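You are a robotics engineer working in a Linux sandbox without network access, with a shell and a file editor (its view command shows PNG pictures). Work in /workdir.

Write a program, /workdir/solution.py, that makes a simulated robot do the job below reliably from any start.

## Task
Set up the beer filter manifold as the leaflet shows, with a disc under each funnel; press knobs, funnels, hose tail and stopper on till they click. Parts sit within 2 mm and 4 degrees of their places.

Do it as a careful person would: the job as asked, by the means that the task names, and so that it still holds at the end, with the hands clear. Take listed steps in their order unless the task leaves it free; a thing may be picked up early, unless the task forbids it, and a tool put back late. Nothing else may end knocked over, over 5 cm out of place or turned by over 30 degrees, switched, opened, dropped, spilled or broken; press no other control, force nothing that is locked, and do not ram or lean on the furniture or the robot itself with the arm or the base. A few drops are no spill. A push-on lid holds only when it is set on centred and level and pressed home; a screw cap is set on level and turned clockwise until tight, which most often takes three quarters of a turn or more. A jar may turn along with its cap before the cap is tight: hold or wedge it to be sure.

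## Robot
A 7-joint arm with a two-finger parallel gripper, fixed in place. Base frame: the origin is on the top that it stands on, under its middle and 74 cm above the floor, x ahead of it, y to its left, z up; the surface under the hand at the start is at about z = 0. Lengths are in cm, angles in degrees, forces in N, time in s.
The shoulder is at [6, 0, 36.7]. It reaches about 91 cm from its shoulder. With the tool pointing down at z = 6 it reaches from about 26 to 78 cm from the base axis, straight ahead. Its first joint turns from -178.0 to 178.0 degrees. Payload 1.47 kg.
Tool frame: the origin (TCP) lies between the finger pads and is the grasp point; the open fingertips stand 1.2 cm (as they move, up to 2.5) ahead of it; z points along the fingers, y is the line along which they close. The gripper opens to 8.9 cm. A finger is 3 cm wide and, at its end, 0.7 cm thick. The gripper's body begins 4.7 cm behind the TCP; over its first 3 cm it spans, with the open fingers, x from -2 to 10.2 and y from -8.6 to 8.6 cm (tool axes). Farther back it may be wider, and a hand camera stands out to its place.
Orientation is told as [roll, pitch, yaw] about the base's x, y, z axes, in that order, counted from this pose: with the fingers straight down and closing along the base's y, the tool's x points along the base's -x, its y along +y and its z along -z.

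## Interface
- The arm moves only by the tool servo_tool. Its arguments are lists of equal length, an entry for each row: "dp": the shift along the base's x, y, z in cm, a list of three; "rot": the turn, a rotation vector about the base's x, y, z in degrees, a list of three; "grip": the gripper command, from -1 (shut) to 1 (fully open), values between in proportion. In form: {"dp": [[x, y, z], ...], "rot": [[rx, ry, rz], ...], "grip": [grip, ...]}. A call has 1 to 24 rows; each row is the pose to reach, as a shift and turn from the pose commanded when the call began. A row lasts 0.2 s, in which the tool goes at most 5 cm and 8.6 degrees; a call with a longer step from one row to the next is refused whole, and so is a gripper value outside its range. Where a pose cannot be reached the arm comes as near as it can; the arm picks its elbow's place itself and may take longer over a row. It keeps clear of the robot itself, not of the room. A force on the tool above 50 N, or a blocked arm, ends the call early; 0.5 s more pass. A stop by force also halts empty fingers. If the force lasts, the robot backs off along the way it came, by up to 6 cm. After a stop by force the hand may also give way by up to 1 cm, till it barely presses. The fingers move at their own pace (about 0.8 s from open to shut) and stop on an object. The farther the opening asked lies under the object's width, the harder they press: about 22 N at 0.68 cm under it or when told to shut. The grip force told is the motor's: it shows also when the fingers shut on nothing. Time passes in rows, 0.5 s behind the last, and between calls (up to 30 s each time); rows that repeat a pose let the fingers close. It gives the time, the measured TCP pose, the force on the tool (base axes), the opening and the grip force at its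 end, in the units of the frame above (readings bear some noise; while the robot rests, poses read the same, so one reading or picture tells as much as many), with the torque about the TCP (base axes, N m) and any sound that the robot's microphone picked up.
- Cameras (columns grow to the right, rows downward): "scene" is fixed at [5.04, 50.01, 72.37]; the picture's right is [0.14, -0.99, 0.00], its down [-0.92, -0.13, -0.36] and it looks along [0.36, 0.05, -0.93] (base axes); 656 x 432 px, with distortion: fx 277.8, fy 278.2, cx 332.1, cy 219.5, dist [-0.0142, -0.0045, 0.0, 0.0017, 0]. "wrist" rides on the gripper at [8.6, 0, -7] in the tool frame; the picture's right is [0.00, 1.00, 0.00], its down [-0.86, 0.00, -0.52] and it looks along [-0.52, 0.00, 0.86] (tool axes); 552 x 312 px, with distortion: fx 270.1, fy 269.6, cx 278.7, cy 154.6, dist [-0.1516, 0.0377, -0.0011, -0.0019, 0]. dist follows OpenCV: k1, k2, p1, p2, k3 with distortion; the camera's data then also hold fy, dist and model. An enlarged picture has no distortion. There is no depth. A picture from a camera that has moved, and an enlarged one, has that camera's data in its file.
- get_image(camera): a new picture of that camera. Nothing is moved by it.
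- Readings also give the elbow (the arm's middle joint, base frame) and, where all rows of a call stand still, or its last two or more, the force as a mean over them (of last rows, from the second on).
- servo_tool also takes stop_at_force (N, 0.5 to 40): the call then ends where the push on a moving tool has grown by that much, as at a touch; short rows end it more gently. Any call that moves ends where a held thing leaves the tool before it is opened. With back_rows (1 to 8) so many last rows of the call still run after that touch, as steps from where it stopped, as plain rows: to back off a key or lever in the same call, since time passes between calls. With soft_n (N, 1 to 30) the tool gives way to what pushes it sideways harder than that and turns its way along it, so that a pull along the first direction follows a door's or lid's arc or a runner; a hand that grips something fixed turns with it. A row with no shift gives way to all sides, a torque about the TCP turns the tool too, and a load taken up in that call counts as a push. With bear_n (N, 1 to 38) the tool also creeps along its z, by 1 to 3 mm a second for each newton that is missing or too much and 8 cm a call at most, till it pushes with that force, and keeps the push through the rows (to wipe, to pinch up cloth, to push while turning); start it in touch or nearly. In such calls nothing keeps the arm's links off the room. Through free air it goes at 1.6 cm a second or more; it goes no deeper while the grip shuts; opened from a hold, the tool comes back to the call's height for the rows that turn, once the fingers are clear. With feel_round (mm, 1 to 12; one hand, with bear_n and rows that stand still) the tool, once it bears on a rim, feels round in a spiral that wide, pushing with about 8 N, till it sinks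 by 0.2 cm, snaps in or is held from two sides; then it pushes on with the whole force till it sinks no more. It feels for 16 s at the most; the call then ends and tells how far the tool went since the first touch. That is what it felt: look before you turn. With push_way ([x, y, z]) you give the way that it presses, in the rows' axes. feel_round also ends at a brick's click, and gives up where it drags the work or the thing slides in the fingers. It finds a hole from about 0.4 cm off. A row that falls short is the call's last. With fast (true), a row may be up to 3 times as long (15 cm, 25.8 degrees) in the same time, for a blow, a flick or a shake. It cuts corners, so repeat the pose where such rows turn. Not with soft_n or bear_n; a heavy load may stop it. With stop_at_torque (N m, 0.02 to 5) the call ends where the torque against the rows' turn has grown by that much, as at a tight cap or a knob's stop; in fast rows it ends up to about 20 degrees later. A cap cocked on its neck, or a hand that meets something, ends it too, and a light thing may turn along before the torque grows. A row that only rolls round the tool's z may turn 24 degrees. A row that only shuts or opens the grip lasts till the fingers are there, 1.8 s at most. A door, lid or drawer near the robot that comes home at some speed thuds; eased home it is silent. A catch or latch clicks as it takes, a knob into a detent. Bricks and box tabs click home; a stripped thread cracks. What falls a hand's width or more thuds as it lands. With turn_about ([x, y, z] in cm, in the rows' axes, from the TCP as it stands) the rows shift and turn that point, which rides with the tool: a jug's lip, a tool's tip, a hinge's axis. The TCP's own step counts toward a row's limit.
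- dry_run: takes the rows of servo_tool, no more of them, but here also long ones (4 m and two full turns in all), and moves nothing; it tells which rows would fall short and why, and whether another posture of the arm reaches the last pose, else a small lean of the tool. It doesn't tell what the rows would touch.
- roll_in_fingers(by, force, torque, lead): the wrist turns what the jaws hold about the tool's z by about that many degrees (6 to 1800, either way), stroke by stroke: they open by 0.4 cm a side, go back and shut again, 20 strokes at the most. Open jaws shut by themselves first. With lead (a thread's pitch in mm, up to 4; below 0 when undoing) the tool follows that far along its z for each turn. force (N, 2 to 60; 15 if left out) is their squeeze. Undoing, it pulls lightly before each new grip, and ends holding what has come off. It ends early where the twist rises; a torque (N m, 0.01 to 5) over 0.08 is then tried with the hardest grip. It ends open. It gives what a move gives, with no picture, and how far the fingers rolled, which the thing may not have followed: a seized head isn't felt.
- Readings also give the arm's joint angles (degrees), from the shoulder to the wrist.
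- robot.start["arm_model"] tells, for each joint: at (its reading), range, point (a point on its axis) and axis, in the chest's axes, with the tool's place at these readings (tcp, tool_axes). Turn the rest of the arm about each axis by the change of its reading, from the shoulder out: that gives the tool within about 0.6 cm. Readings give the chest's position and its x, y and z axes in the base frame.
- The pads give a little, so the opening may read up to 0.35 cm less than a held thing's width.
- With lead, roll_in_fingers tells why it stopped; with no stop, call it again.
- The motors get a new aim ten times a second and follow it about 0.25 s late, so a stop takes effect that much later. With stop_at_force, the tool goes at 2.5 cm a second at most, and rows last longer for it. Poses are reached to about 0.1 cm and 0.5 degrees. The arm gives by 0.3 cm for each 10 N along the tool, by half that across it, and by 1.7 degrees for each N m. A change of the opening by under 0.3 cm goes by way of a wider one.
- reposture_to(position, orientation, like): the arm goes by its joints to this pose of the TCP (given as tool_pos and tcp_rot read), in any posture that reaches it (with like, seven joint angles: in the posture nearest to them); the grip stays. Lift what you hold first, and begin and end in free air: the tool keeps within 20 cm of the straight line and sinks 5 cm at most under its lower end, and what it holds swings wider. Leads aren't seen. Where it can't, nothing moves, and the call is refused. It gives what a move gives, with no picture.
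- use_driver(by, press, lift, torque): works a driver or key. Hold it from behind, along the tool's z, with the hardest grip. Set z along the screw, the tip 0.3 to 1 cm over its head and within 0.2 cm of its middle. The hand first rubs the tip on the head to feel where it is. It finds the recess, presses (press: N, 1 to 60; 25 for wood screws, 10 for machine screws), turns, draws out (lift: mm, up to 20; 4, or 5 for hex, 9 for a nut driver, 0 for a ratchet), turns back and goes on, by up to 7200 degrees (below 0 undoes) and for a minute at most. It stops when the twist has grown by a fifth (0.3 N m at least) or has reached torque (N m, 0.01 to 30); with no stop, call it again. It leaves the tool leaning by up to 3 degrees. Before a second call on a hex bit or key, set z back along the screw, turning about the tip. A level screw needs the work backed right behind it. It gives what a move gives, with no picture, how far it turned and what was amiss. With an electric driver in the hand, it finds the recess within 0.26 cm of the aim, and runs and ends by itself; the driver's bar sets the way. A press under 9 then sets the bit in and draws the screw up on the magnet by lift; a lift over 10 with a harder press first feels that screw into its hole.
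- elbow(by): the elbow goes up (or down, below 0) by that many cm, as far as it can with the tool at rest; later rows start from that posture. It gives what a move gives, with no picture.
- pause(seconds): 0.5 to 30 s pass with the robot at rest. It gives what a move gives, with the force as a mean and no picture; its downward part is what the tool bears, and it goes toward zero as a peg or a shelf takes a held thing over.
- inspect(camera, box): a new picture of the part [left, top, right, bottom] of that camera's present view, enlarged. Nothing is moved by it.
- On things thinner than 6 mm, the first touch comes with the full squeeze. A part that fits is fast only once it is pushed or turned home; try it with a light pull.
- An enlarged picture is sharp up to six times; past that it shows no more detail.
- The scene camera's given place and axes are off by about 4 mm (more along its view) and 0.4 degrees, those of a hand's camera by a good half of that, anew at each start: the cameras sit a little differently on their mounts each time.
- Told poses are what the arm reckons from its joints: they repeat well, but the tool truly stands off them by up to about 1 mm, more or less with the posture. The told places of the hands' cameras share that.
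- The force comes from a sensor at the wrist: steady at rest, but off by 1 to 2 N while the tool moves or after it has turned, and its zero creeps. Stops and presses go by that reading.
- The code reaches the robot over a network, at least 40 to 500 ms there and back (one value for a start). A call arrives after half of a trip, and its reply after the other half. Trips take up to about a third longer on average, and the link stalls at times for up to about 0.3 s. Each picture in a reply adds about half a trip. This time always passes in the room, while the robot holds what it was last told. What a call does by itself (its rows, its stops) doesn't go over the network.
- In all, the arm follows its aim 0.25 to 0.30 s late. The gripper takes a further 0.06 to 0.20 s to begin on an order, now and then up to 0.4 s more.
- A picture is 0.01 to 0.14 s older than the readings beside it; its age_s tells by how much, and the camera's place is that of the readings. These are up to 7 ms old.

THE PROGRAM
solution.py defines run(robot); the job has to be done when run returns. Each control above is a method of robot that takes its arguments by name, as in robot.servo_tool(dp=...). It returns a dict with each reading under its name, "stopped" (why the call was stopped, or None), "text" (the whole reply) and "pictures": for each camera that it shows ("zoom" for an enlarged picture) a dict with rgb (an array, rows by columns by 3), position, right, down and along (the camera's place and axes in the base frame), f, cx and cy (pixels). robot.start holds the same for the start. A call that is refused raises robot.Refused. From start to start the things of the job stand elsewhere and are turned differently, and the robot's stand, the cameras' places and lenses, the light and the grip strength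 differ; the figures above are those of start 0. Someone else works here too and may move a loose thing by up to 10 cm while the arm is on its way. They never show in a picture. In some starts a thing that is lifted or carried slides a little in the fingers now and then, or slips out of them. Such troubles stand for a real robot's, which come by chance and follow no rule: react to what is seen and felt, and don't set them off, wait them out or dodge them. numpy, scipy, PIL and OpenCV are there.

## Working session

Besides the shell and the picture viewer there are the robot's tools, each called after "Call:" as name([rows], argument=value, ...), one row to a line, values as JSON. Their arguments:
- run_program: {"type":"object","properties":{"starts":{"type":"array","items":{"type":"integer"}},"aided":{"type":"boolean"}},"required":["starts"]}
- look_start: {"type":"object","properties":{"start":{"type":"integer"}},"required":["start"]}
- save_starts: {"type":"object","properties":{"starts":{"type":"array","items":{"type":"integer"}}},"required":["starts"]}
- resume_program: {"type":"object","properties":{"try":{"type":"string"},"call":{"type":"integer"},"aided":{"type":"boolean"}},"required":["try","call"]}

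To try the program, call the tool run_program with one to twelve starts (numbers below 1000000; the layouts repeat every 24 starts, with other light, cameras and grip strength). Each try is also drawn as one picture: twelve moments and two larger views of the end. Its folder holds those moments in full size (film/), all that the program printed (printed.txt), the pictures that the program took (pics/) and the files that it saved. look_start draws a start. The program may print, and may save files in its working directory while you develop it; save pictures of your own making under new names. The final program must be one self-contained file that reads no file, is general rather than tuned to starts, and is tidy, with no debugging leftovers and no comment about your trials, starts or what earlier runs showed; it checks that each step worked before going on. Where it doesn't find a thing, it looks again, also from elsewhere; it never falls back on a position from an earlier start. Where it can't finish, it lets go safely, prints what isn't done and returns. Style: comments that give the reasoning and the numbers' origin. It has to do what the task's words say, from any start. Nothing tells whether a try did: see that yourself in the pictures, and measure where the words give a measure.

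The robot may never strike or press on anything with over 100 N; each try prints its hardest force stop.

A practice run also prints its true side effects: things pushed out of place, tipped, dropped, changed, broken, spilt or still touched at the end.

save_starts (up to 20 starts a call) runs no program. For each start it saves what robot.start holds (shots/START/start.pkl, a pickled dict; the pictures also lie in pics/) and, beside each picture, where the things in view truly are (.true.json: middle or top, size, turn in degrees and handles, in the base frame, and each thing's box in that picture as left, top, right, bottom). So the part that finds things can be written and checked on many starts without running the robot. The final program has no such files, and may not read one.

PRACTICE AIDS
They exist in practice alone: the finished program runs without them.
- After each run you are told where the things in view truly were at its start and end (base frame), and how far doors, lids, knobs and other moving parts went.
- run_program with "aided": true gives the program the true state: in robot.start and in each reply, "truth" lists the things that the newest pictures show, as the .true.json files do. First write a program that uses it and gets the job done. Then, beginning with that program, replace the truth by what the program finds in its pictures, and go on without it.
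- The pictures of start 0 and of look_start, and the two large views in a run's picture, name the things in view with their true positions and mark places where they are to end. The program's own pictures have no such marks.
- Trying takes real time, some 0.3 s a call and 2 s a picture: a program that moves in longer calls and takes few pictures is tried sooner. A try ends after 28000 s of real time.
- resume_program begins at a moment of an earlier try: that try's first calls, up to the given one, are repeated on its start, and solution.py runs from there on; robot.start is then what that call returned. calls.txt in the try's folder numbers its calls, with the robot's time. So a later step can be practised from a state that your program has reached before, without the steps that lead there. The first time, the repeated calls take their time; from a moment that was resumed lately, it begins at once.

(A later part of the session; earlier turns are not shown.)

```bash
cd /workdir && ls -la . src dev runs | head -100 && wc -l src/*.py && cat src/a_geom.py
```

```text
.:
total 64
drwxr-xr-x  8 agent agent  4096 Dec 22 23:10 .
drwxr-xr-x 22 root  root   4096 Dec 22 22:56 ..
drwxr-xr-x  2 agent agent  4096 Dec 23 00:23 dev
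drwxr-xr-x  2 agent agent  4096 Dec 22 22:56 pics
drwxr-xr-x 23 agent agent  4096 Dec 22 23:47 runs
drwxr-xr-x 14 agent agent  4096 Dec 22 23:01 shots
-rw-r--r--  1 agent agent 32752 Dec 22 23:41 solution.py
drwxr-xr-x  2 agent agent  4096 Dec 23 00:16 src
drwxr-xr-x  3 agent agent  4096 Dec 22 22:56 start0

dev:
total 3424
drwxr-xr-x 2 agent agent    4096 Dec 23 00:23 .
drwxr-xr-x 8 agent agent    4096 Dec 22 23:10 ..
-rw-r--r-- 1 agent agent    4817 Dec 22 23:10 calib.py
-rw-r--r-- 1 agent agent    1063 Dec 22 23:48 crop.py
-rw-r--r-- 1 agent agent     822 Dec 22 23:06 e1.py
-rw-r--r-- 1 agent agent    2150 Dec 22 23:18 e2.py
-rw-r--r-- 1 agent agent     850 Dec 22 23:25 e3.py
-rw-r--r-- 1 agent agent    2656 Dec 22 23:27 e4.py
-rw-r--r-- 1 agent agent     749 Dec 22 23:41 e5.py
-rw-r--r-- 1 agent agent     770 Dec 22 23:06 ld.py
-rw-r--r-- 1 agent agent    3345 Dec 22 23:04 lib0.py
-rw-r--r-- 1 agent agent    1823 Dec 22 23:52 meas.py
-rw-r--r-- 1 agent agent    1039 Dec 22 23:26 mosaic.py
-rw-r--r-- 1 agent agent    2605 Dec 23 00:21 o1.txt
-rw-r--r-- 1 agent agent    1942 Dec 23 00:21 o2.txt
-rw-r--r-- 1 agent agent    1911 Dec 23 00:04 off.py
-rw-r--r-- 1 agent agent 1082710 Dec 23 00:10 s.png
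-rw-r--r-- 1 agent agent 2219192 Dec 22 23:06 s2.png
-rw-r--r-- 1 agent agent     679 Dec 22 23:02 sheet.py
-rw-r--r-- 1 agent agent    2099 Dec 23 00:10 t1.py
-rw-r--r-- 1 agent agent    1443 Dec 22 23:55 t2.py
-rw-r--r-- 1 agent agent    1267 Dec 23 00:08 t3.py
-rw-r--r-- 1 agent agent    1207 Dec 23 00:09 t4.py
-rw-r--r-- 1 agent agent     620 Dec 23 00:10 t5.py
-rw-r--r-- 1 agent agent    2173 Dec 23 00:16 t6.py
-rw-r--r-- 1 agent agent    1371 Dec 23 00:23 t7.py
-rw-r--r-- 1 agent agent    4626 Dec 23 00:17 w0.pkl
-rw-r--r-- 1 agent agent    4626 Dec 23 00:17 w1.pkl
-rw-r--r-- 1 agent agent    4626 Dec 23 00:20 w10.pkl
-rw-r--r-- 1 agent agent    4626 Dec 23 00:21 w11.pkl
-rw-r--r-- 1 agent agent    4626 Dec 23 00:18 w2.pkl
-rw-r--r-- 1 agent agent    4626 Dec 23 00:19 w3.pkl
-rw-r--r-- 1 agent agent    4626 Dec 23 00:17 w4.pkl
-rw-r--r-- 1 agent agent    4626 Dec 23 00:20 w5.pkl
-rw-r--r-- 1 agent agent    4626 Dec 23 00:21 w6.pkl
-rw-r--r-- 1 agent agent    4626 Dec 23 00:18 w7.pkl
-rw-r--r-- 1 agent agent    4626 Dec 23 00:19 w8.pkl
-rw-r--r-- 1 agent agent    4626 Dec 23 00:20 w9.pkl

runs:
total 92
drwxr-xr-x 23 agent agent 4096 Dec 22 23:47 .
drwxr-xr-x  8 agent agent 4096 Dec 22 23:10 ..
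drwxr-xr-x  3 agent agent 4096 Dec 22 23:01 002_start1
drwxr-xr-x  4 agent agent 4096 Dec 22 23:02 003_start0
drwxr-xr-x  4 agent agent 4096 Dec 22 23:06 004_start0
drwxr-xr-x  4 agent agent 4096 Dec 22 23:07 005_start0
drwxr-xr-x  4 agent agent 4096 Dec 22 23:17 006_start0
drwxr-xr-x  4 agent agent 4096 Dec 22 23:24 007_start0
drwxr-xr-x  4 agent agent 4096 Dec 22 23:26 008_start3
drwxr-xr-x  4 agent agent 4096 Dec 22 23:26 008_start5
drwxr-xr-x  4 agent agent 4096 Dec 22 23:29 009_start0
drwxr-xr-x  4 agent agent 4096 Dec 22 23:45 010_start0
drwxr-xr-x  4 agent agent 4096 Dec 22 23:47 011_start1
drwxr-xr-x  4 agent agent 4096 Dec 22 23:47 011_start10
drwxr-xr-x  4 agent agent 4096 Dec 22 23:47 011_start11
drwxr-xr-x  4 agent agent 4096 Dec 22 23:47 011_start2
drwxr-xr-x  4 agent agent 4096 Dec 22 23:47 011_start3
drwxr-xr-x  4 agent agent 4096 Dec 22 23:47 011_start4
drwxr-xr-x  4 agent agent 4096 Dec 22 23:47 011_start5
drwxr-xr-x  4 agent agent 4096 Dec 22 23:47 011_start6
drwxr-xr-x  4 agent agent 4096 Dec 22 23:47 011_start7
drwxr-xr-x  4 agent agent 4096 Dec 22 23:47 011_start8
drwxr-xr-x  4 agent agent 4096 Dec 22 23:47 011_start9

src:
total 80
drwxr-xr-x 2 agent agent  4096 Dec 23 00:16 .
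drwxr-xr-x 8 agent agent  4096 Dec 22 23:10 ..
-rw-r--r-- 1 agent agent  7186 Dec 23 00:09 a_geom.py
-rw-r--r-- 1 agent agent 10193 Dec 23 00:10 b_view.py
-rw-r--r-- 1 agent agent  9837 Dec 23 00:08 c_parts.py
-rw-r--r-- 1 agent agent 14093 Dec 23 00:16 d_see.py
-rw-r--r-- 1 agent agent 10317 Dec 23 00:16 e_arm.py
-rw-r--r-- 1 agent agent 10730 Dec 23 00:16 f_plan.py
  170 src/a_geom.py
  177 src/b_view.py
  173 src/c_parts.py
  253 src/d_see.py
  192 src/e_arm.py
  172 src/f_plan.py
 1137 total
import itertools
import re

import cv2
import numpy as np
from scipy.spatial.transform import Rotation

UP = np.array([0.0, 0.0, 1.0])
SHOULDER = np.array([6.0, 0.0, 0.0])  # the foot of the first joint's axis


def unit(v):
    v = np.asarray(v, float)
    return v / np.maximum(np.linalg.norm(v, axis=-1, keepdims=True), 1e-12)


def turn(vector):
    """The matrix of a rotation vector in degrees."""
    return Rotation.from_rotvec(np.asarray(vector, float), degrees=True).as_matrix()


def turn_vector(matrix):
    return Rotation.from_matrix(matrix).as_rotvec(degrees=True)


def swing(a, b):
    """The rotation vector of the shortest turn from direction a to direction b."""
    normal = np.cross(a, b)
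    if np.linalg.norm(normal) < 1e-9:
        normal = across(a)
    return unit(normal) * angle(a, b)


def angle(a, b):
    return np.degrees(np.arctan2(np.linalg.norm(np.cross(a, b)), np.dot(a, b)))


def across(axis):
    """Some unit vector at right angles to the axis."""
    return unit(np.cross(axis, np.eye(3)[np.argmin(np.abs(axis))]))


def wrap(degrees):
    return (degrees + 180.0) % 360.0 - 180.0


def bearing(v):
    return np.degrees(np.arctan2(v[1], v[0]))


def level(degrees):
    """The level unit vector with that bearing."""
    return np.array([np.cos(np.radians(degrees)), np.sin(np.radians(degrees)), 0.0])


def apart(a, b):
    """The distance between two points as seen from above."""
    return np.hypot(a[0] - b[0], a[1] - b[1])


class Pose:
    """A rigid motion: the place and the axes (columns) of one frame in another."""

    def __init__(self, place=(0.0, 0.0, 0.0), axes=np.eye(3)):
        self.place, self.axes = np.array(place, float), np.array(axes, float)

    def __matmul__(self, other):
        return Pose(self.apply(other.place), self.axes @ other.axes)

    def inverse(self):
        return Pose(-self.place @ self.axes, self.axes.T)

    def apply(self, points):
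        return np.asarray(points, float) @ self.axes.T + self.place

    def local(self, points):
        return (np.asarray(points, float) - self.place) @ self.axes

    def shifted(self, shift):
        return Pose(self.place + shift, self.axes)

    def turned(self, vector, about):
        matrix = turn(vector)
        return Pose(about + matrix @ (self.place - about), matrix @ self.axes)

    @property
    def axis(self):
        return self.axes[:, 2]


def standing(foot, axis=UP):
    """The pose of a round part from the middle of its foot and its axis."""
    return Pose(foot, turn(swing(UP, axis)))


class Shape:
    """A solid of revolution, given by its half section: (radius, height) corners, counterclockwise."""

    CELL = 0.02

    def __init__(self, section, unseen=()):
        self.section = np.array(section, float)
        self.radius, self.height = self.section.max(0)
        self.bottom = self.section[:, 1].min()
        self.middle = np.array([0.0, 0.0, (self.bottom + self.height) / 2])
        self.bound = np.hypot(self.radius, (self.height - self.bottom) / 2)
        self.rims = [i for i, (r, _) in enumerate(self.section) if r > 0 and i not in unseen]
        cells = (self.section - [0, self.bottom]) / self.CELL + [0, 1]
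        size = np.ceil(cells.max(0)).astype(int) + 3
        solid = np.zeros(size[::-1], np.uint8)
        cv2.fillPoly(solid, [np.round(cells * 16).astype(np.int32)], 1, shift=4)
        # Worn down by two cells, so that a point on the surface does not hide itself.
        self.solid = cv2.erode(solid, np.ones((5, 5), np.uint8)).astype(bool)
        self.known = {}

    def hides(self, points, eye):
        """Which of the points (own frame) does the solid hide from the eye?"""
        ways = unit(eye - points)
        nearest = np.einsum("ij,ij->i", self.middle - points, ways)
        close = np.linalg.norm(points + nearest[:, None] * ways - self.middle, axis=1) < self.bound
        steps = np.maximum(nearest[close, None] + np.arange(-self.bound, self.bound, 0.06), 0)
        samples = points[close, None] + steps[..., None] * ways[close, None]
        rows = np.clip((samples[..., 2] - self.bottom) / self.CELL + 1.5, 0, len(self.solid) - 1)
        columns = np.minimum(np.hypot(samples[..., 0], samples[..., 1]) / self.CELL + 0.5, self.solid.shape[1] - 1)
        hidden = np.zeros(len(points), bool)
        hidden[close] = self.solid[rows.astype(int), columns.astype(int)].any(1)
        return hidden

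    def edges(self, eye, spacing):
        """Points, tangents and weights (own frame) of the rims and side outlines that show from the eye."""
        sight = eye - self.middle
        # As the solid is round, eyes at about the same slant and distance share one result, turned about the axis.
        key = round(angle(sight, UP) / 1.5), round(10 * np.log(np.linalg.norm(sight))), round(4 * np.log(spacing))
            slant = np.radians(1.5 * key[0])
            self.known[key] = self.trace(self.middle + np.exp(key[1] / 10) * np.array([np.sin(slant), 0, np.cos(slant)]), np.exp(key[2] / 4))
        points, tangents, weights = self.known[key]
        axes = turn(UP * bearing(sight))
        return points @ axes.T, tangents @ axes.T, weights

    def trace(self, eye, spacing):
        points, tangents = [], []
        for r, z in self.section[self.rims]:
            # Spread evenly as the eye sees the rim, not as it is.
            phi = np.linspace(0, 2 * np.pi, 361)
            ring, along = np.c_[r * np.cos(phi), r * np.sin(phi), z + 0 * phi], np.c_[-np.sin(phi), np.cos(phi), 0 * phi]
            length = np.cumsum(np.linalg.norm(np.cross(along, unit(eye - ring)), axis=1)) * r * phi[1]
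            chosen = np.searchsorted(length, np.arange(spacing / 2, length[-1], spacing))
            points.append(ring[chosen])
            tangents.append(along[chosen])
        for (r0, z0), (r1, z1) in zip(self.section, self.section[1:]):
            if z1 - z0 < 0.2 or r0 == 0:
                continue
            # A cone's outline lies where its normal is at right angles to the line of sight.
            cosine = (r0 + (r1 - r0) / (z1 - z0) * (eye[2] - z0)) / max(eye[0], 1e-6)
            if abs(cosine) < 1:
                for phi in np.arccos(cosine) * np.array([-1, 1]):
                    ends = np.array([[r * np.cos(phi), r * np.sin(phi), z] for r, z in ((r0, z0), (r1, z1))])
                    count = int(np.linalg.norm(np.cross(ends[1] - ends[0], unit(eye - ends[0]))) / spacing) + 1
                    points.append(ends[0] + np.outer((np.arange(count) + 0.5) / count, ends[1] - ends[0]))
                    tangents.append(np.tile(unit(ends[1] - ends[0]), (count, 1)))
        points, tangents = np.vstack(points), np.vstack(tangents)
        seen = ~self.hides(points, eye)
        points, tangents = points[seen], tangents[seen]
        # An edge with the solid on both of its sides may not show at all, so it counts for less.
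        ways = unit(points - eye)
        aside = 0.15 * unit(np.cross(tangents, ways))
        behind = points + 2 * self.bound * ways
        inner = self.hides(behind + aside, eye) & self.hides(behind - aside, eye)
        return points, tangents, np.where(inner, 0.25, 1.0)
```

```bash
cd /workdir && cat src/b_view.py src/c_parts.py
```

```text
# Hue, its spread, and the least and most saturation, read from pictures balanced on the table.
COLOURS = {"green": (128, 30, 0.25, 1), "red": (2, 14, 0.4, 1), "blue": (217, 20, 0.35, 1), "amber": (33, 12, 0.22, 0.7),
           "cream": (40, 25, 0.085, 0.2), "ivory": (40, 30, 0.07, 0.22), "pale": (50, 50, 0.035, 0.11),
           "steel": (0, 180, 0, 0.1), "black": (0, 180, 0, 0.3)}


class Rig:
    """What is learnt about the hand's camera: how it truly sits against its told place, and its colour cast."""

    def __init__(self):
        self.error, self.cast = Pose(), np.ones(3, np.float32)


class View:
    """A picture, freed of lens distortion, with its camera and its edge field."""

    def __init__(self, picture, rig, screens=()):
        self.told = Pose(picture["position"], np.array([picture[k] for k in ("right", "down", "along")]).T)
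        self.f, self.centre = picture["f"], np.array([picture["cx"], picture["cy"]])
        self.rig, self.screens, self.tints = rig, list(screens), {}
        rgb = np.ascontiguousarray(picture["rgb"])
        if picture.get("dist") is not None:
            lens = np.array([[self.f, 0, self.centre[0]], [0, picture["fy"], self.centre[1]], [0, 0, 1]])
            size = (np.array(rgb.shape[1::-1]) * 1.2).astype(int).tolist()
            self.centre = self.centre * 1.2
            ideal = np.array([[self.f, 0, self.centre[0]], [0, self.f, self.centre[1]], [0, 0, 1]])
            maps = cv2.initUndistortRectifyMap(lens, np.array(picture["dist"], float), None, ideal, size, cv2.CV_32FC1)
            rgb = cv2.remap(np.maximum(rgb, 1), *maps, cv2.INTER_CUBIC)
        # A picture is pure black where it reaches beyond what the camera sees.
        self.valid = cv2.dilate(255 * (rgb.max(2) > 0).astype(np.uint8), np.ones((3, 3), np.uint8))
        self.valid = cv2.erode(self.valid, np.ones((11, 11), np.uint8), borderValue=0)
        self.picture = dict(picture, rgb=rgb, dist=None)
        self.rgb = cv2.GaussianBlur(rgb.astype(np.float32), (0, 0), 0.9)
        self.slopes = [cv2.Sobel(self.rgb, cv2.CV_32F, *order, scale=1 / 8) for order in ((1, 0), (0, 1))]
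        # Most of a picture is bare table, so the lower slopes measure the grain.
        self.grain = max(np.percentile(np.linalg.norm(self.slopes[0], axis=2)[self.valid > 0], 35), 0.25)
        self.field = edge_field(*self.slopes, self.grain) * (self.valid > 0)[..., None]

    @property
    def camera(self):
        return self.told @ self.rig.error

    def reduced(self, point, scale):
        """The same view with no more than about that many pixels to the centimetre at the point."""
        factor = scale / self.scale(point)
        if factor > 0.7:
            return self
        cx, cy = (self.centre + 0.5) * factor - 0.5
        rgb = cv2.resize(self.picture["rgb"], None, fx=factor, fy=factor, interpolation=cv2.INTER_AREA)
        return View(dict(self.picture, rgb=rgb, f=self.f * factor, cx=cx, cy=cy), self.rig, self.screens)

    def tint(self, colour):
        """1 where the picture has that colour, else 0. The table counts as neutral grey."""
        if colour not in self.tints:
            rgb = cv2.GaussianBlur(self.rgb, (0, 0), 0.8) / self.rig.cast
            hue, saturation, value = cv2.split(cv2.cvtColor(rgb, cv2.COLOR_RGB2HSV))
            middle, spread, least, most = COLOURS[colour]
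            fits = (np.abs(wrap(hue - middle)) <= spread) & (saturation >= least) & (saturation <= most)
            if colour in ("black", "ivory", "pale"):
                small = cv2.resize(np.clip(value, 0, 255).astype(np.uint8), None, fx=1 / 8, fy=1 / 8, interpolation=cv2.INTER_AREA)
                around = cv2.resize(cv2.medianBlur(small, 19), value.shape[::-1])
                fits &= value < 0.75 * around if colour == "black" else value > 1.15 * around
            self.tints[colour] = (fits & (self.valid > 0)).astype(np.float32)
        return self.tints[colour]

    def pixels(self, points):
        seen = self.camera.local(points)
        return seen[..., :2] / np.maximum(seen[..., 2:], 0.1) * self.f + self.centre

    def rays(self, pixels):
        flat = (np.asarray(pixels, float) - self.centre) / self.f
        return np.concatenate([flat, np.ones_like(flat[..., :1])], -1) @ self.camera.axes.T

    def at_height(self, pixels, z):
        rays = self.rays(pixels)
        return self.camera.place + rays * (z - self.camera.place[2]) / np.minimum(rays[..., 2:], -1e-3)

    def scale(self, point):
        """Pixels to the centimetre at that point."""
        return self.f / max(self.camera.local(point)[2], 1.0)

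    def shows(self, points):
        return sample(self.valid, self.pixels(points)) > 200

    def sees(self, points, screens=()):
        """Which of the points show, with none of the screens ((shape, pose) pairs) in the way?"""
        seen, eye = self.shows(points), self.camera.place
        for shape, pose in [*self.screens, *screens]:
            if seen.any():
                seen[seen] = ~shape.hides(pose.local(points[seen]), pose.local(eye))
        return seen

    def margin(self, point):
        """How far (pixels) the point lies inside the picture's border."""
        pixel = self.pixels(point)
        return min(*pixel, *(self.valid.shape[::-1] - pixel))


def sample(image, pixels):
    """The image's values at fractional pixels; 0 outside it."""
    pixels = np.asarray(pixels, np.float32)
    if pixels.size == 0:
        return np.zeros(pixels.shape[:-1] + image.shape[2:], image.dtype)
    grid = pixels if pixels.ndim == 3 else pixels.reshape(-1, 1, 2)
    return cv2.remap(image, np.ascontiguousarray(grid), None, cv2.INTER_LINEAR).reshape(pixels.shape[:-1] + image.shape[2:])


def edge_field(dx, dy, grain):
    """Edge directions as doubled angles (so their sign drops out): length 1 for a sharp edge, 0 for grain and shading."""
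    xx, yy, xy = (dx * dx).sum(2), (dy * dy).sum(2), (dx * dy).sum(2)
    # Shading keeps its slope when it is blurred; an edge loses most of it.
    kept = (dx * cv2.GaussianBlur(dx, (0, 0), 3.5) + dy * cv2.GaussianBlur(dy, (0, 0), 3.5)).sum(2) / (xx + yy + 1e-6)
    return np.dstack([xx - yy, 2 * xy]) * (np.clip(3.5 * (1 - kept), 0, 1) / (xx + yy + (3 * grain) ** 2))[..., None]


class Outline:
    """The edges that a view should show of the pieces ((shape, pose) pairs), as a point every few pixels."""

    def __init__(self, view, pieces, screens=(), spacing=4.0):
        eye, found = view.camera.place, []
        for shape, pose in pieces:
            points, tangents, weights = np.zeros((0, 3)), np.zeros((0, 3)), np.zeros(0)
            if view.margin(pose.apply(shape.middle)) > -1.5 * shape.bound * view.scale(pose.place):
                points, tangents, weights = shape.edges(pose.local(eye), spacing / view.scale(pose.place))
            points, tangents = pose.apply(points), tangents @ pose.axes.T
            seen = view.sees(points, [other for other in [*pieces, *screens] if other[1] is not pose])
            found.append((points[seen], tangents[seen], weights[seen]))
        self.points, tangents, self.weights = (np.concatenate(column) for column in zip(*found))
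        self.view, self.pixels = view, view.pixels(self.points)
        across_x, across_y = unit(view.pixels(self.points + 0.01 * tangents) - self.pixels).T[::-1] * [[-1], [1]]
        self.normals = np.c_[across_x, across_y]
        self.doubled = np.c_[across_x ** 2 - across_y ** 2, 2 * across_x * across_y]

    def support(self):
        """The weighted sum of how well the picture's edges follow it: 1 a point if perfectly, 0 by chance."""
        return float((sample(self.view.field, self.pixels) * self.doubled).sum(1) @ self.weights)


class EdgeSearch:
    """The picture's edges within reach (pixels) of each point of an outline, measured along its normal."""

    def __init__(self, outline, reach):
        view, normals, seen = outline.view, outline.normals, outline.view.camera.local(outline.points)
        steps = np.arange(-reach, reach + 0.1, 0.5)
        grid = outline.pixels[:, None] + steps[:, None] * normals[:, None]
        dx, dy = (sample(slope, grid) for slope in view.slopes)
        slope = np.linalg.norm(dx * normals[:, None, :1] + dy * normals[:, None, 1:], axis=2)
        before, here, after = slope[:, :-2], slope[:, 1:-1], slope[:, 2:]
        self.offsets = steps[1:-1] + 0.25 * np.clip((after - before) / np.maximum(2 * here - before - after, 1e-6), -2, 2)
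        strength = np.maximum((sample(view.field, grid[:, 1:-1]) * outline.doubled[:, None]).sum(2), 0)
        self.strength = strength ** 2 * ((here > before) & (here >= after))
        # How many pixels each point moves along its normal for a shift of 1 cm in the room.
        rates = np.c_[normals, -(normals * seen[:, :2]).sum(1) / seen[:, 2]] * view.f / seen[:, 2:]
        self.rates, self.points, self.weights = rates @ view.camera.axes.T, outline.points, outline.weights

    def motion(self, about, axes=np.eye(3)):
        """The same for shifts along the axes (cm) and turns round them (degrees), as six columns."""
        return np.c_[self.rates @ axes, np.radians(np.cross(self.points - about, self.rates) @ axes)]


def settle(searches, rates, spreads, blurs, so_far=0.0):
    """The change of the unknowns that lays the outlines on the picture's edges.

    Each point is drawn to the edges near it, with a range (blurs, pixels) that shrinks step by step,
    so that it ends on one edge or lets go. Spreads are the unknowns' expected sizes.
    """
    offsets, strength, trust = (np.concatenate([getattr(s, name) for s in searches]) for name in ("offsets", "strength", "weights"))
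    change, stiffness = np.zeros(rates.shape[1]), 4 / np.asarray(spreads, float) ** 2
    for blur in np.repeat(blurs, 3):
        pull = strength * np.exp(-0.5 * ((offsets - (rates @ change)[:, None]) / blur) ** 2)
        total = pull.sum(1)
        aims, weights = (pull * offsets).sum(1) / (total + 1e-9), np.sqrt(trust) * total / (total + 0.2) / blur ** 2
        change = np.linalg.solve((rates.T * weights) @ rates + np.diag(stiffness),
                                 rates.T @ (weights * aims) - stiffness * so_far)
    return change


class Block:
    """An obstacle: a box, or a cylinder round its own z, and the margin that its doubtful place asks for."""

    def __init__(self, pose, half, margin, is_round=False):
        self.pose, self.half, self.margin, self.is_round = pose, np.array(half, float), margin, is_round
        self.opaque = not is_round and self.half.max() > 12  # the big boxes, which hide things from the camera

    def distance(self, points):
        out = np.abs(self.pose.local(points))
        if self.is_round:
            out = np.stack([np.hypot(out[..., 0], out[..., 1]), out[..., 2]], -1) - self.half[1:]
        else:
            out = out - self.half
        return np.linalg.norm(np.maximum(out, 0), axis=-1) + np.minimum(out.max(-1), 0) - self.margin

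    def hides(self, points, eye):
        """Which of the points (own frame) does the box hide from the eye?"""
        ways = eye - points + 1e-9
        low, high = (-self.half - points) / ways, (self.half - points) / ways
        return np.minimum(np.maximum(low, high).min(1), 1) > np.maximum(np.minimum(low, high).max(1), 0)


def box(pose, low, high, margin):
    low, high = np.array(low, float), np.array(high, float)
    return Block(pose @ Pose((low + high) / 2), (high - low) / 2, margin)


def drums(pose, sizes, margin):
    """Cylinders round the pose's z, each given by radius, lower end and upper end."""
    return [Block(pose @ Pose((0, 0, (low + high) / 2)), (r, r, (high - low) / 2), margin, True) for r, low, high in sizes]


def placed(balls, poses):
    """The balls at each of the poses: an array of poses by balls by 4."""
    places, axes = np.array([p.place for p in poses]), np.array([p.axes for p in poses])
    centres = balls[:, :3] @ axes.transpose(0, 2, 1) + places[:, None]
    return np.concatenate([centres, np.broadcast_to(balls[:, 3:], centres.shape[:2] + (1,))], -1)


def clearances(balls, blocks):
    """The least gap between each set of balls and each block: an array of sets by blocks."""
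    low, high = (balls[..., :3] - balls[..., 3:]).min((0, 1)), (balls[..., :3] + balls[..., 3:]).max((0, 1))
    gaps = np.full((len(balls), len(blocks)), 99.0)
    for i, block in enumerate(blocks):
        if np.linalg.norm(block.pose.place - np.clip(block.pose.place, low, high)) < np.linalg.norm(block.half) + 5:
            gaps[:, i] = (block.distance(balls[..., :3]) - balls[..., 3]).min(1)
    return gaps


class Kind:
    """A sort of part.

    bulk: cylinders that enclose it (radius, from, to). grips: the stretches that the pads can hold
    (width, from, to), the best first. tilts: the angles of its axis at which it can rest on a table.
    rises: the heights at which it may stand upright, on the table, in its rack or on its pedestal.
    entry: how far it goes into or over its seat.
    """

    def __init__(self, name, colour, shape, bulk, grips, tilts, rises, entry, clicks):
        self.name, self.colour, self.shape, self.bulk, self.grips = name, colour, shape, bulk, grips
        self.tilts, self.rises, self.entry, self.clicks = tilts, rises, entry, clicks

    def resting(self, spot, tilt, heading=0.0):
        """Its pose on the table with its middle over the spot and its top leaning toward the heading."""
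        axes = turn([0, 0, heading]) @ turn([0, tilt, 0])
        pose = Pose(np.array([spot[0], spot[1], 0.0]) - axes @ self.shape.middle * [1, 1, 0], axes)
        return pose.shifted(-UP * self.lowest(pose))

    def lowest(self, pose):
        r, z = self.shape.section.T
        return pose.place[2] + (z * pose.axis[2] - r * np.hypot(*pose.axis[:2])).min()

    def middle(self, pose):
        return pose.apply(self.shape.middle)

    def balls(self, least=0.0):
        """Balls (x, y, z, radius) that stand for it, or for what is wider than that radius, in clearance tests."""
        return np.array([[*level(a)[:2] * (r - 0.3), z, 0.3] for r, low, high in self.bulk if r > least
                         for z in np.linspace(low + 0.3, high - 0.3, int((high - low) / 2) + 2) for a in range(0, 360, 45)])


# All sections are in cm, measured from close pictures of the parts from several sides.
KNOB = Kind("valve knob", "green", Shape([(0, 0), (1.19, 0), (1.2, 1.87), (1.07, 2), (0, 2)]),
            bulk=[(1.2, 0, 2)], grips=[(2.4, 0, 1.9)], tilts=(0, 90, 180), rises=(0,), entry=1.1, clicks=True)
TAIL = Kind("hose tail", "red",
            Shape([(0, 0), (0.5, 0), (0.59, 0.09), (0.59, 1.4), (1.04, 1.4), (1.04, 2.8), (0.56, 2.8), (0.46, 3.5),
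                   (0.57, 3.5), (0.46, 4.2), (0.57, 4.2), (0.46, 4.9), (0, 4.9)], unseen=(1, 7, 9)),
            bulk=[(0.6, 0, 4.9), (1.05, 1.4, 2.8)], grips=[(2.1, 1.4, 2.8)], tilts=(0, 90), rises=(0, 1), entry=1.4, clicks=True)
STOPPER = Kind("stopper", "black",
               Shape([(0, 0), (0.5, 0), (0.59, 0.09), (0.59, 1.4), (1.03, 1.4), (1.03, 3.05), (0.9, 3.2), (0, 3.2)], unseen=(1,)),
               bulk=[(0.6, 0, 1.4), (1.05, 1.4, 3.2)], grips=[(2.1, 1.4, 3.1)], tilts=(0, 90, 180), rises=(0, 1),
               entry=1.4, clicks=True)
HEAD = Kind("filter head", "steel",
            Shape([(0, 0), (0.7, 0), (0.8, 0.1), (0.8, 2.6), (1.4, 2.6), (1.4, 3), (2.4, 4), (2.4, 5.2), (2.31, 5.3),
                   (2.16, 5.3), (2.05, 5.18), (2.05, 4.97), (0, 4.97)], unseen=(1,)),
            bulk=[(0.8, 0, 2.6), (1.7, 2.6, 3.5), (2.4, 3.5, 5.3)], grips=[(4.8, 4, 5.25)], tilts=(0, 70, 90, 180), rises=(0, 1),
            entry=2.6, clicks=False)
DISC = Kind("disc", "ivory", Shape([(0, 0), (1.99, 0), (1.99, 0.56), (0, 0.6)]),
            bulk=[(2, 0, 0.6)], grips=[(4.0, 0, 0.6)], tilts=(0,), rises=(1.8, 0), entry=0.3, clicks=False)
FUNNEL = Kind("funnel", "amber",
              Shape([(2.45, 0), (2.89, 0), (2.89, 1.4), (2.47, 1.4), (2.82, 6.8), (2.48, 6.8), (2.15, 1.4), (1.85, 1.4),
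                     (1.85, 1), (2.45, 1)], unseen=(6, 7, 8, 9)),
              bulk=[(2.9, 0, 1.4), (2.8, 1.4, 6.8)], grips=[(5.6, 4.8, 6.8)], tilts=(0, 90, 180), rises=(0,), entry=0.8, clicks=True)
LID = Kind("lid", "blue",
           Shape([(0, 0), (2.29, 0), (2.4, 0.68), (2.9, 0.68), (2.9, 0.9), (2.8, 1), (0.8, 1), (0.8, 2.6), (0.6, 2.8), (0, 2.8)]),
           bulk=[(2.4, 0, 0.7), (2.9, 0.7, 1), (0.8, 1, 2.8)], grips=[(1.6, 1, 2.7), (5.8, 0.65, 1)], tilts=(0, 143, 180), rises=(0,),
           entry=0.7, clicks=False)
KINDS = (KNOB, TAIL, STOPPER, HEAD, DISC, FUNNEL, LID)  # the order of the leaflet's steps

# The manifold's own round fittings, with heights over the table.
SOCKET = Shape([(0, 5.5), (1.4, 5.5), (1.4, 8.2), (1, 8.2), (0.84, 8), (0.84, 5.7), (0, 5.7)], unseen=(1, 5))
PORT = Shape([(0, 5.1), (1.15, 5.1), (1.15, 6.4), (0.78, 6.4), (0.63, 6.24), (0.63, 5.3), (0, 5.3)], unseen=(1, 5))
VALVE = Shape([(0, 2.1), (1.15, 2.1), (1.15, 4.7), (1.05, 4.8), (0.4, 4.8), (0.4, 5.78), (0.28, 5.9), (0, 5.9)])


class Station:
    """A fitting of the manifold, the parts that it takes (kind, height of the foot), and how many are on."""

    def __init__(self, name, fitting, x, y, takes):
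        self.name, self.fitting, self.spot, self.takes, self.filled = name, fitting, np.array([x, y, 0.0]), takes, 0

    def wants(self):
        return self.takes[self.filled][0] if self.filled < len(self.takes) else None

    def seat(self, manifold, layer=None):
        return manifold @ Pose(self.spot + UP * self.takes[self.filled if layer is None else layer][1])

    def pieces(self, manifold):
        return [(self.fitting, manifold @ Pose(self.spot))] + [
            (kind.shape, self.seat(manifold, layer)) for layer, (kind, _) in enumerate(self.takes[:self.filled])]

    def blocks(self, manifold):
        blocks = drums(manifold @ Pose(self.spot), [(self.fitting.radius, 2, 4.8 if self.fitting is VALVE else self.fitting.height)], 0.05)
        if self.fitting is VALVE:
            blocks += drums(manifold @ Pose(self.spot), [(0.4, 4.8, 5.9)], 0.05)
        for layer, (kind, _) in enumerate(self.takes[:self.filled]):
            blocks += drums(self.seat(manifold, layer), kind.bulk, 0.05)
        return blocks


def manifold_stations():
    """The manifold's frame lies on the table under its middle socket, with x toward the red port."""
    stack = [(HEAD, 5.6), (DISC, 10.58), (FUNNEL, 10.1), (LID, 16.22)]
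    columns = (("left", -9.5), ("middle", 0.0), ("right", 9.5))
    return ([Station(f"{name} valve", VALVE, x, -5.2, [(KNOB, 4.8)]) for name, x in columns]
            + [Station("red port", PORT, 15.5, 0, [(TAIL, 5.0)]), Station("black port", PORT, -15.5, 0, [(STOPPER, 5.0)])]
            + [Station(f"{name} socket", SOCKET, x, 0, stack) for name, x in columns])


def manifold_frame_blocks(pose):
    """The pipe, the valves' arms and the two gabled end plates."""
    blocks = [Block(pose @ Pose((0, 0, 3.7), turn([0, 90, 0])), (1.5, 1.5, 18), 0.1, True)]
    blocks += [box(pose, (x - 0.7, -5, 2.8), (x + 0.7, 0, 4.4), 0.1) for x in (-9.5, 0, 9.5)]
    for x in (-18.1, 18.1):
        blocks += [box(pose, (x - 0.65, -y, 0), (x + 0.65, y, z), 0.1) for y, z in ((2.8, 6.3), (4.4, 5.2), (6.1, 3.6))]
    return blocks


# The robot's mounting plate on its foot, its column, and the post on the plate's back corner.
ROBOT_STAND = ([box(Pose(), (-14, -13, 6.3), (14.2, 21.5, 10.1), 0.4)] + drums(Pose(), [(15, 0, 2)], 0.3)
               + drums(Pose((6, 0, 0)), [(6.5, 10, 36)], 0.5) + drums(Pose((-10, 17, 0)), [(4, 10, 150)], 1.5))



RACKS = ((10.8, 3.6), (5.6, 2.4))  # half the length, and the height, of the heads' rack and of the small one
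LEAFLET_SLOPE = np.radians(59.5)


def leaflet_blocks(pose):
    """The leaflet (42 by 35 cm), and its prop behind it."""
    face = pose @ Pose(axes=turn([0, -np.degrees(LEAFLET_SLOPE), 0]))
    return [box(face, (0, -21.1, -2), (35.5, 21.1, 0), 0.8), box(pose, (9, -21.1, 0), (24, 21.1, 15), 0.8),
            box(pose, (3, -21.1, 0), (24, 21.1, 5), 0.8)]
```

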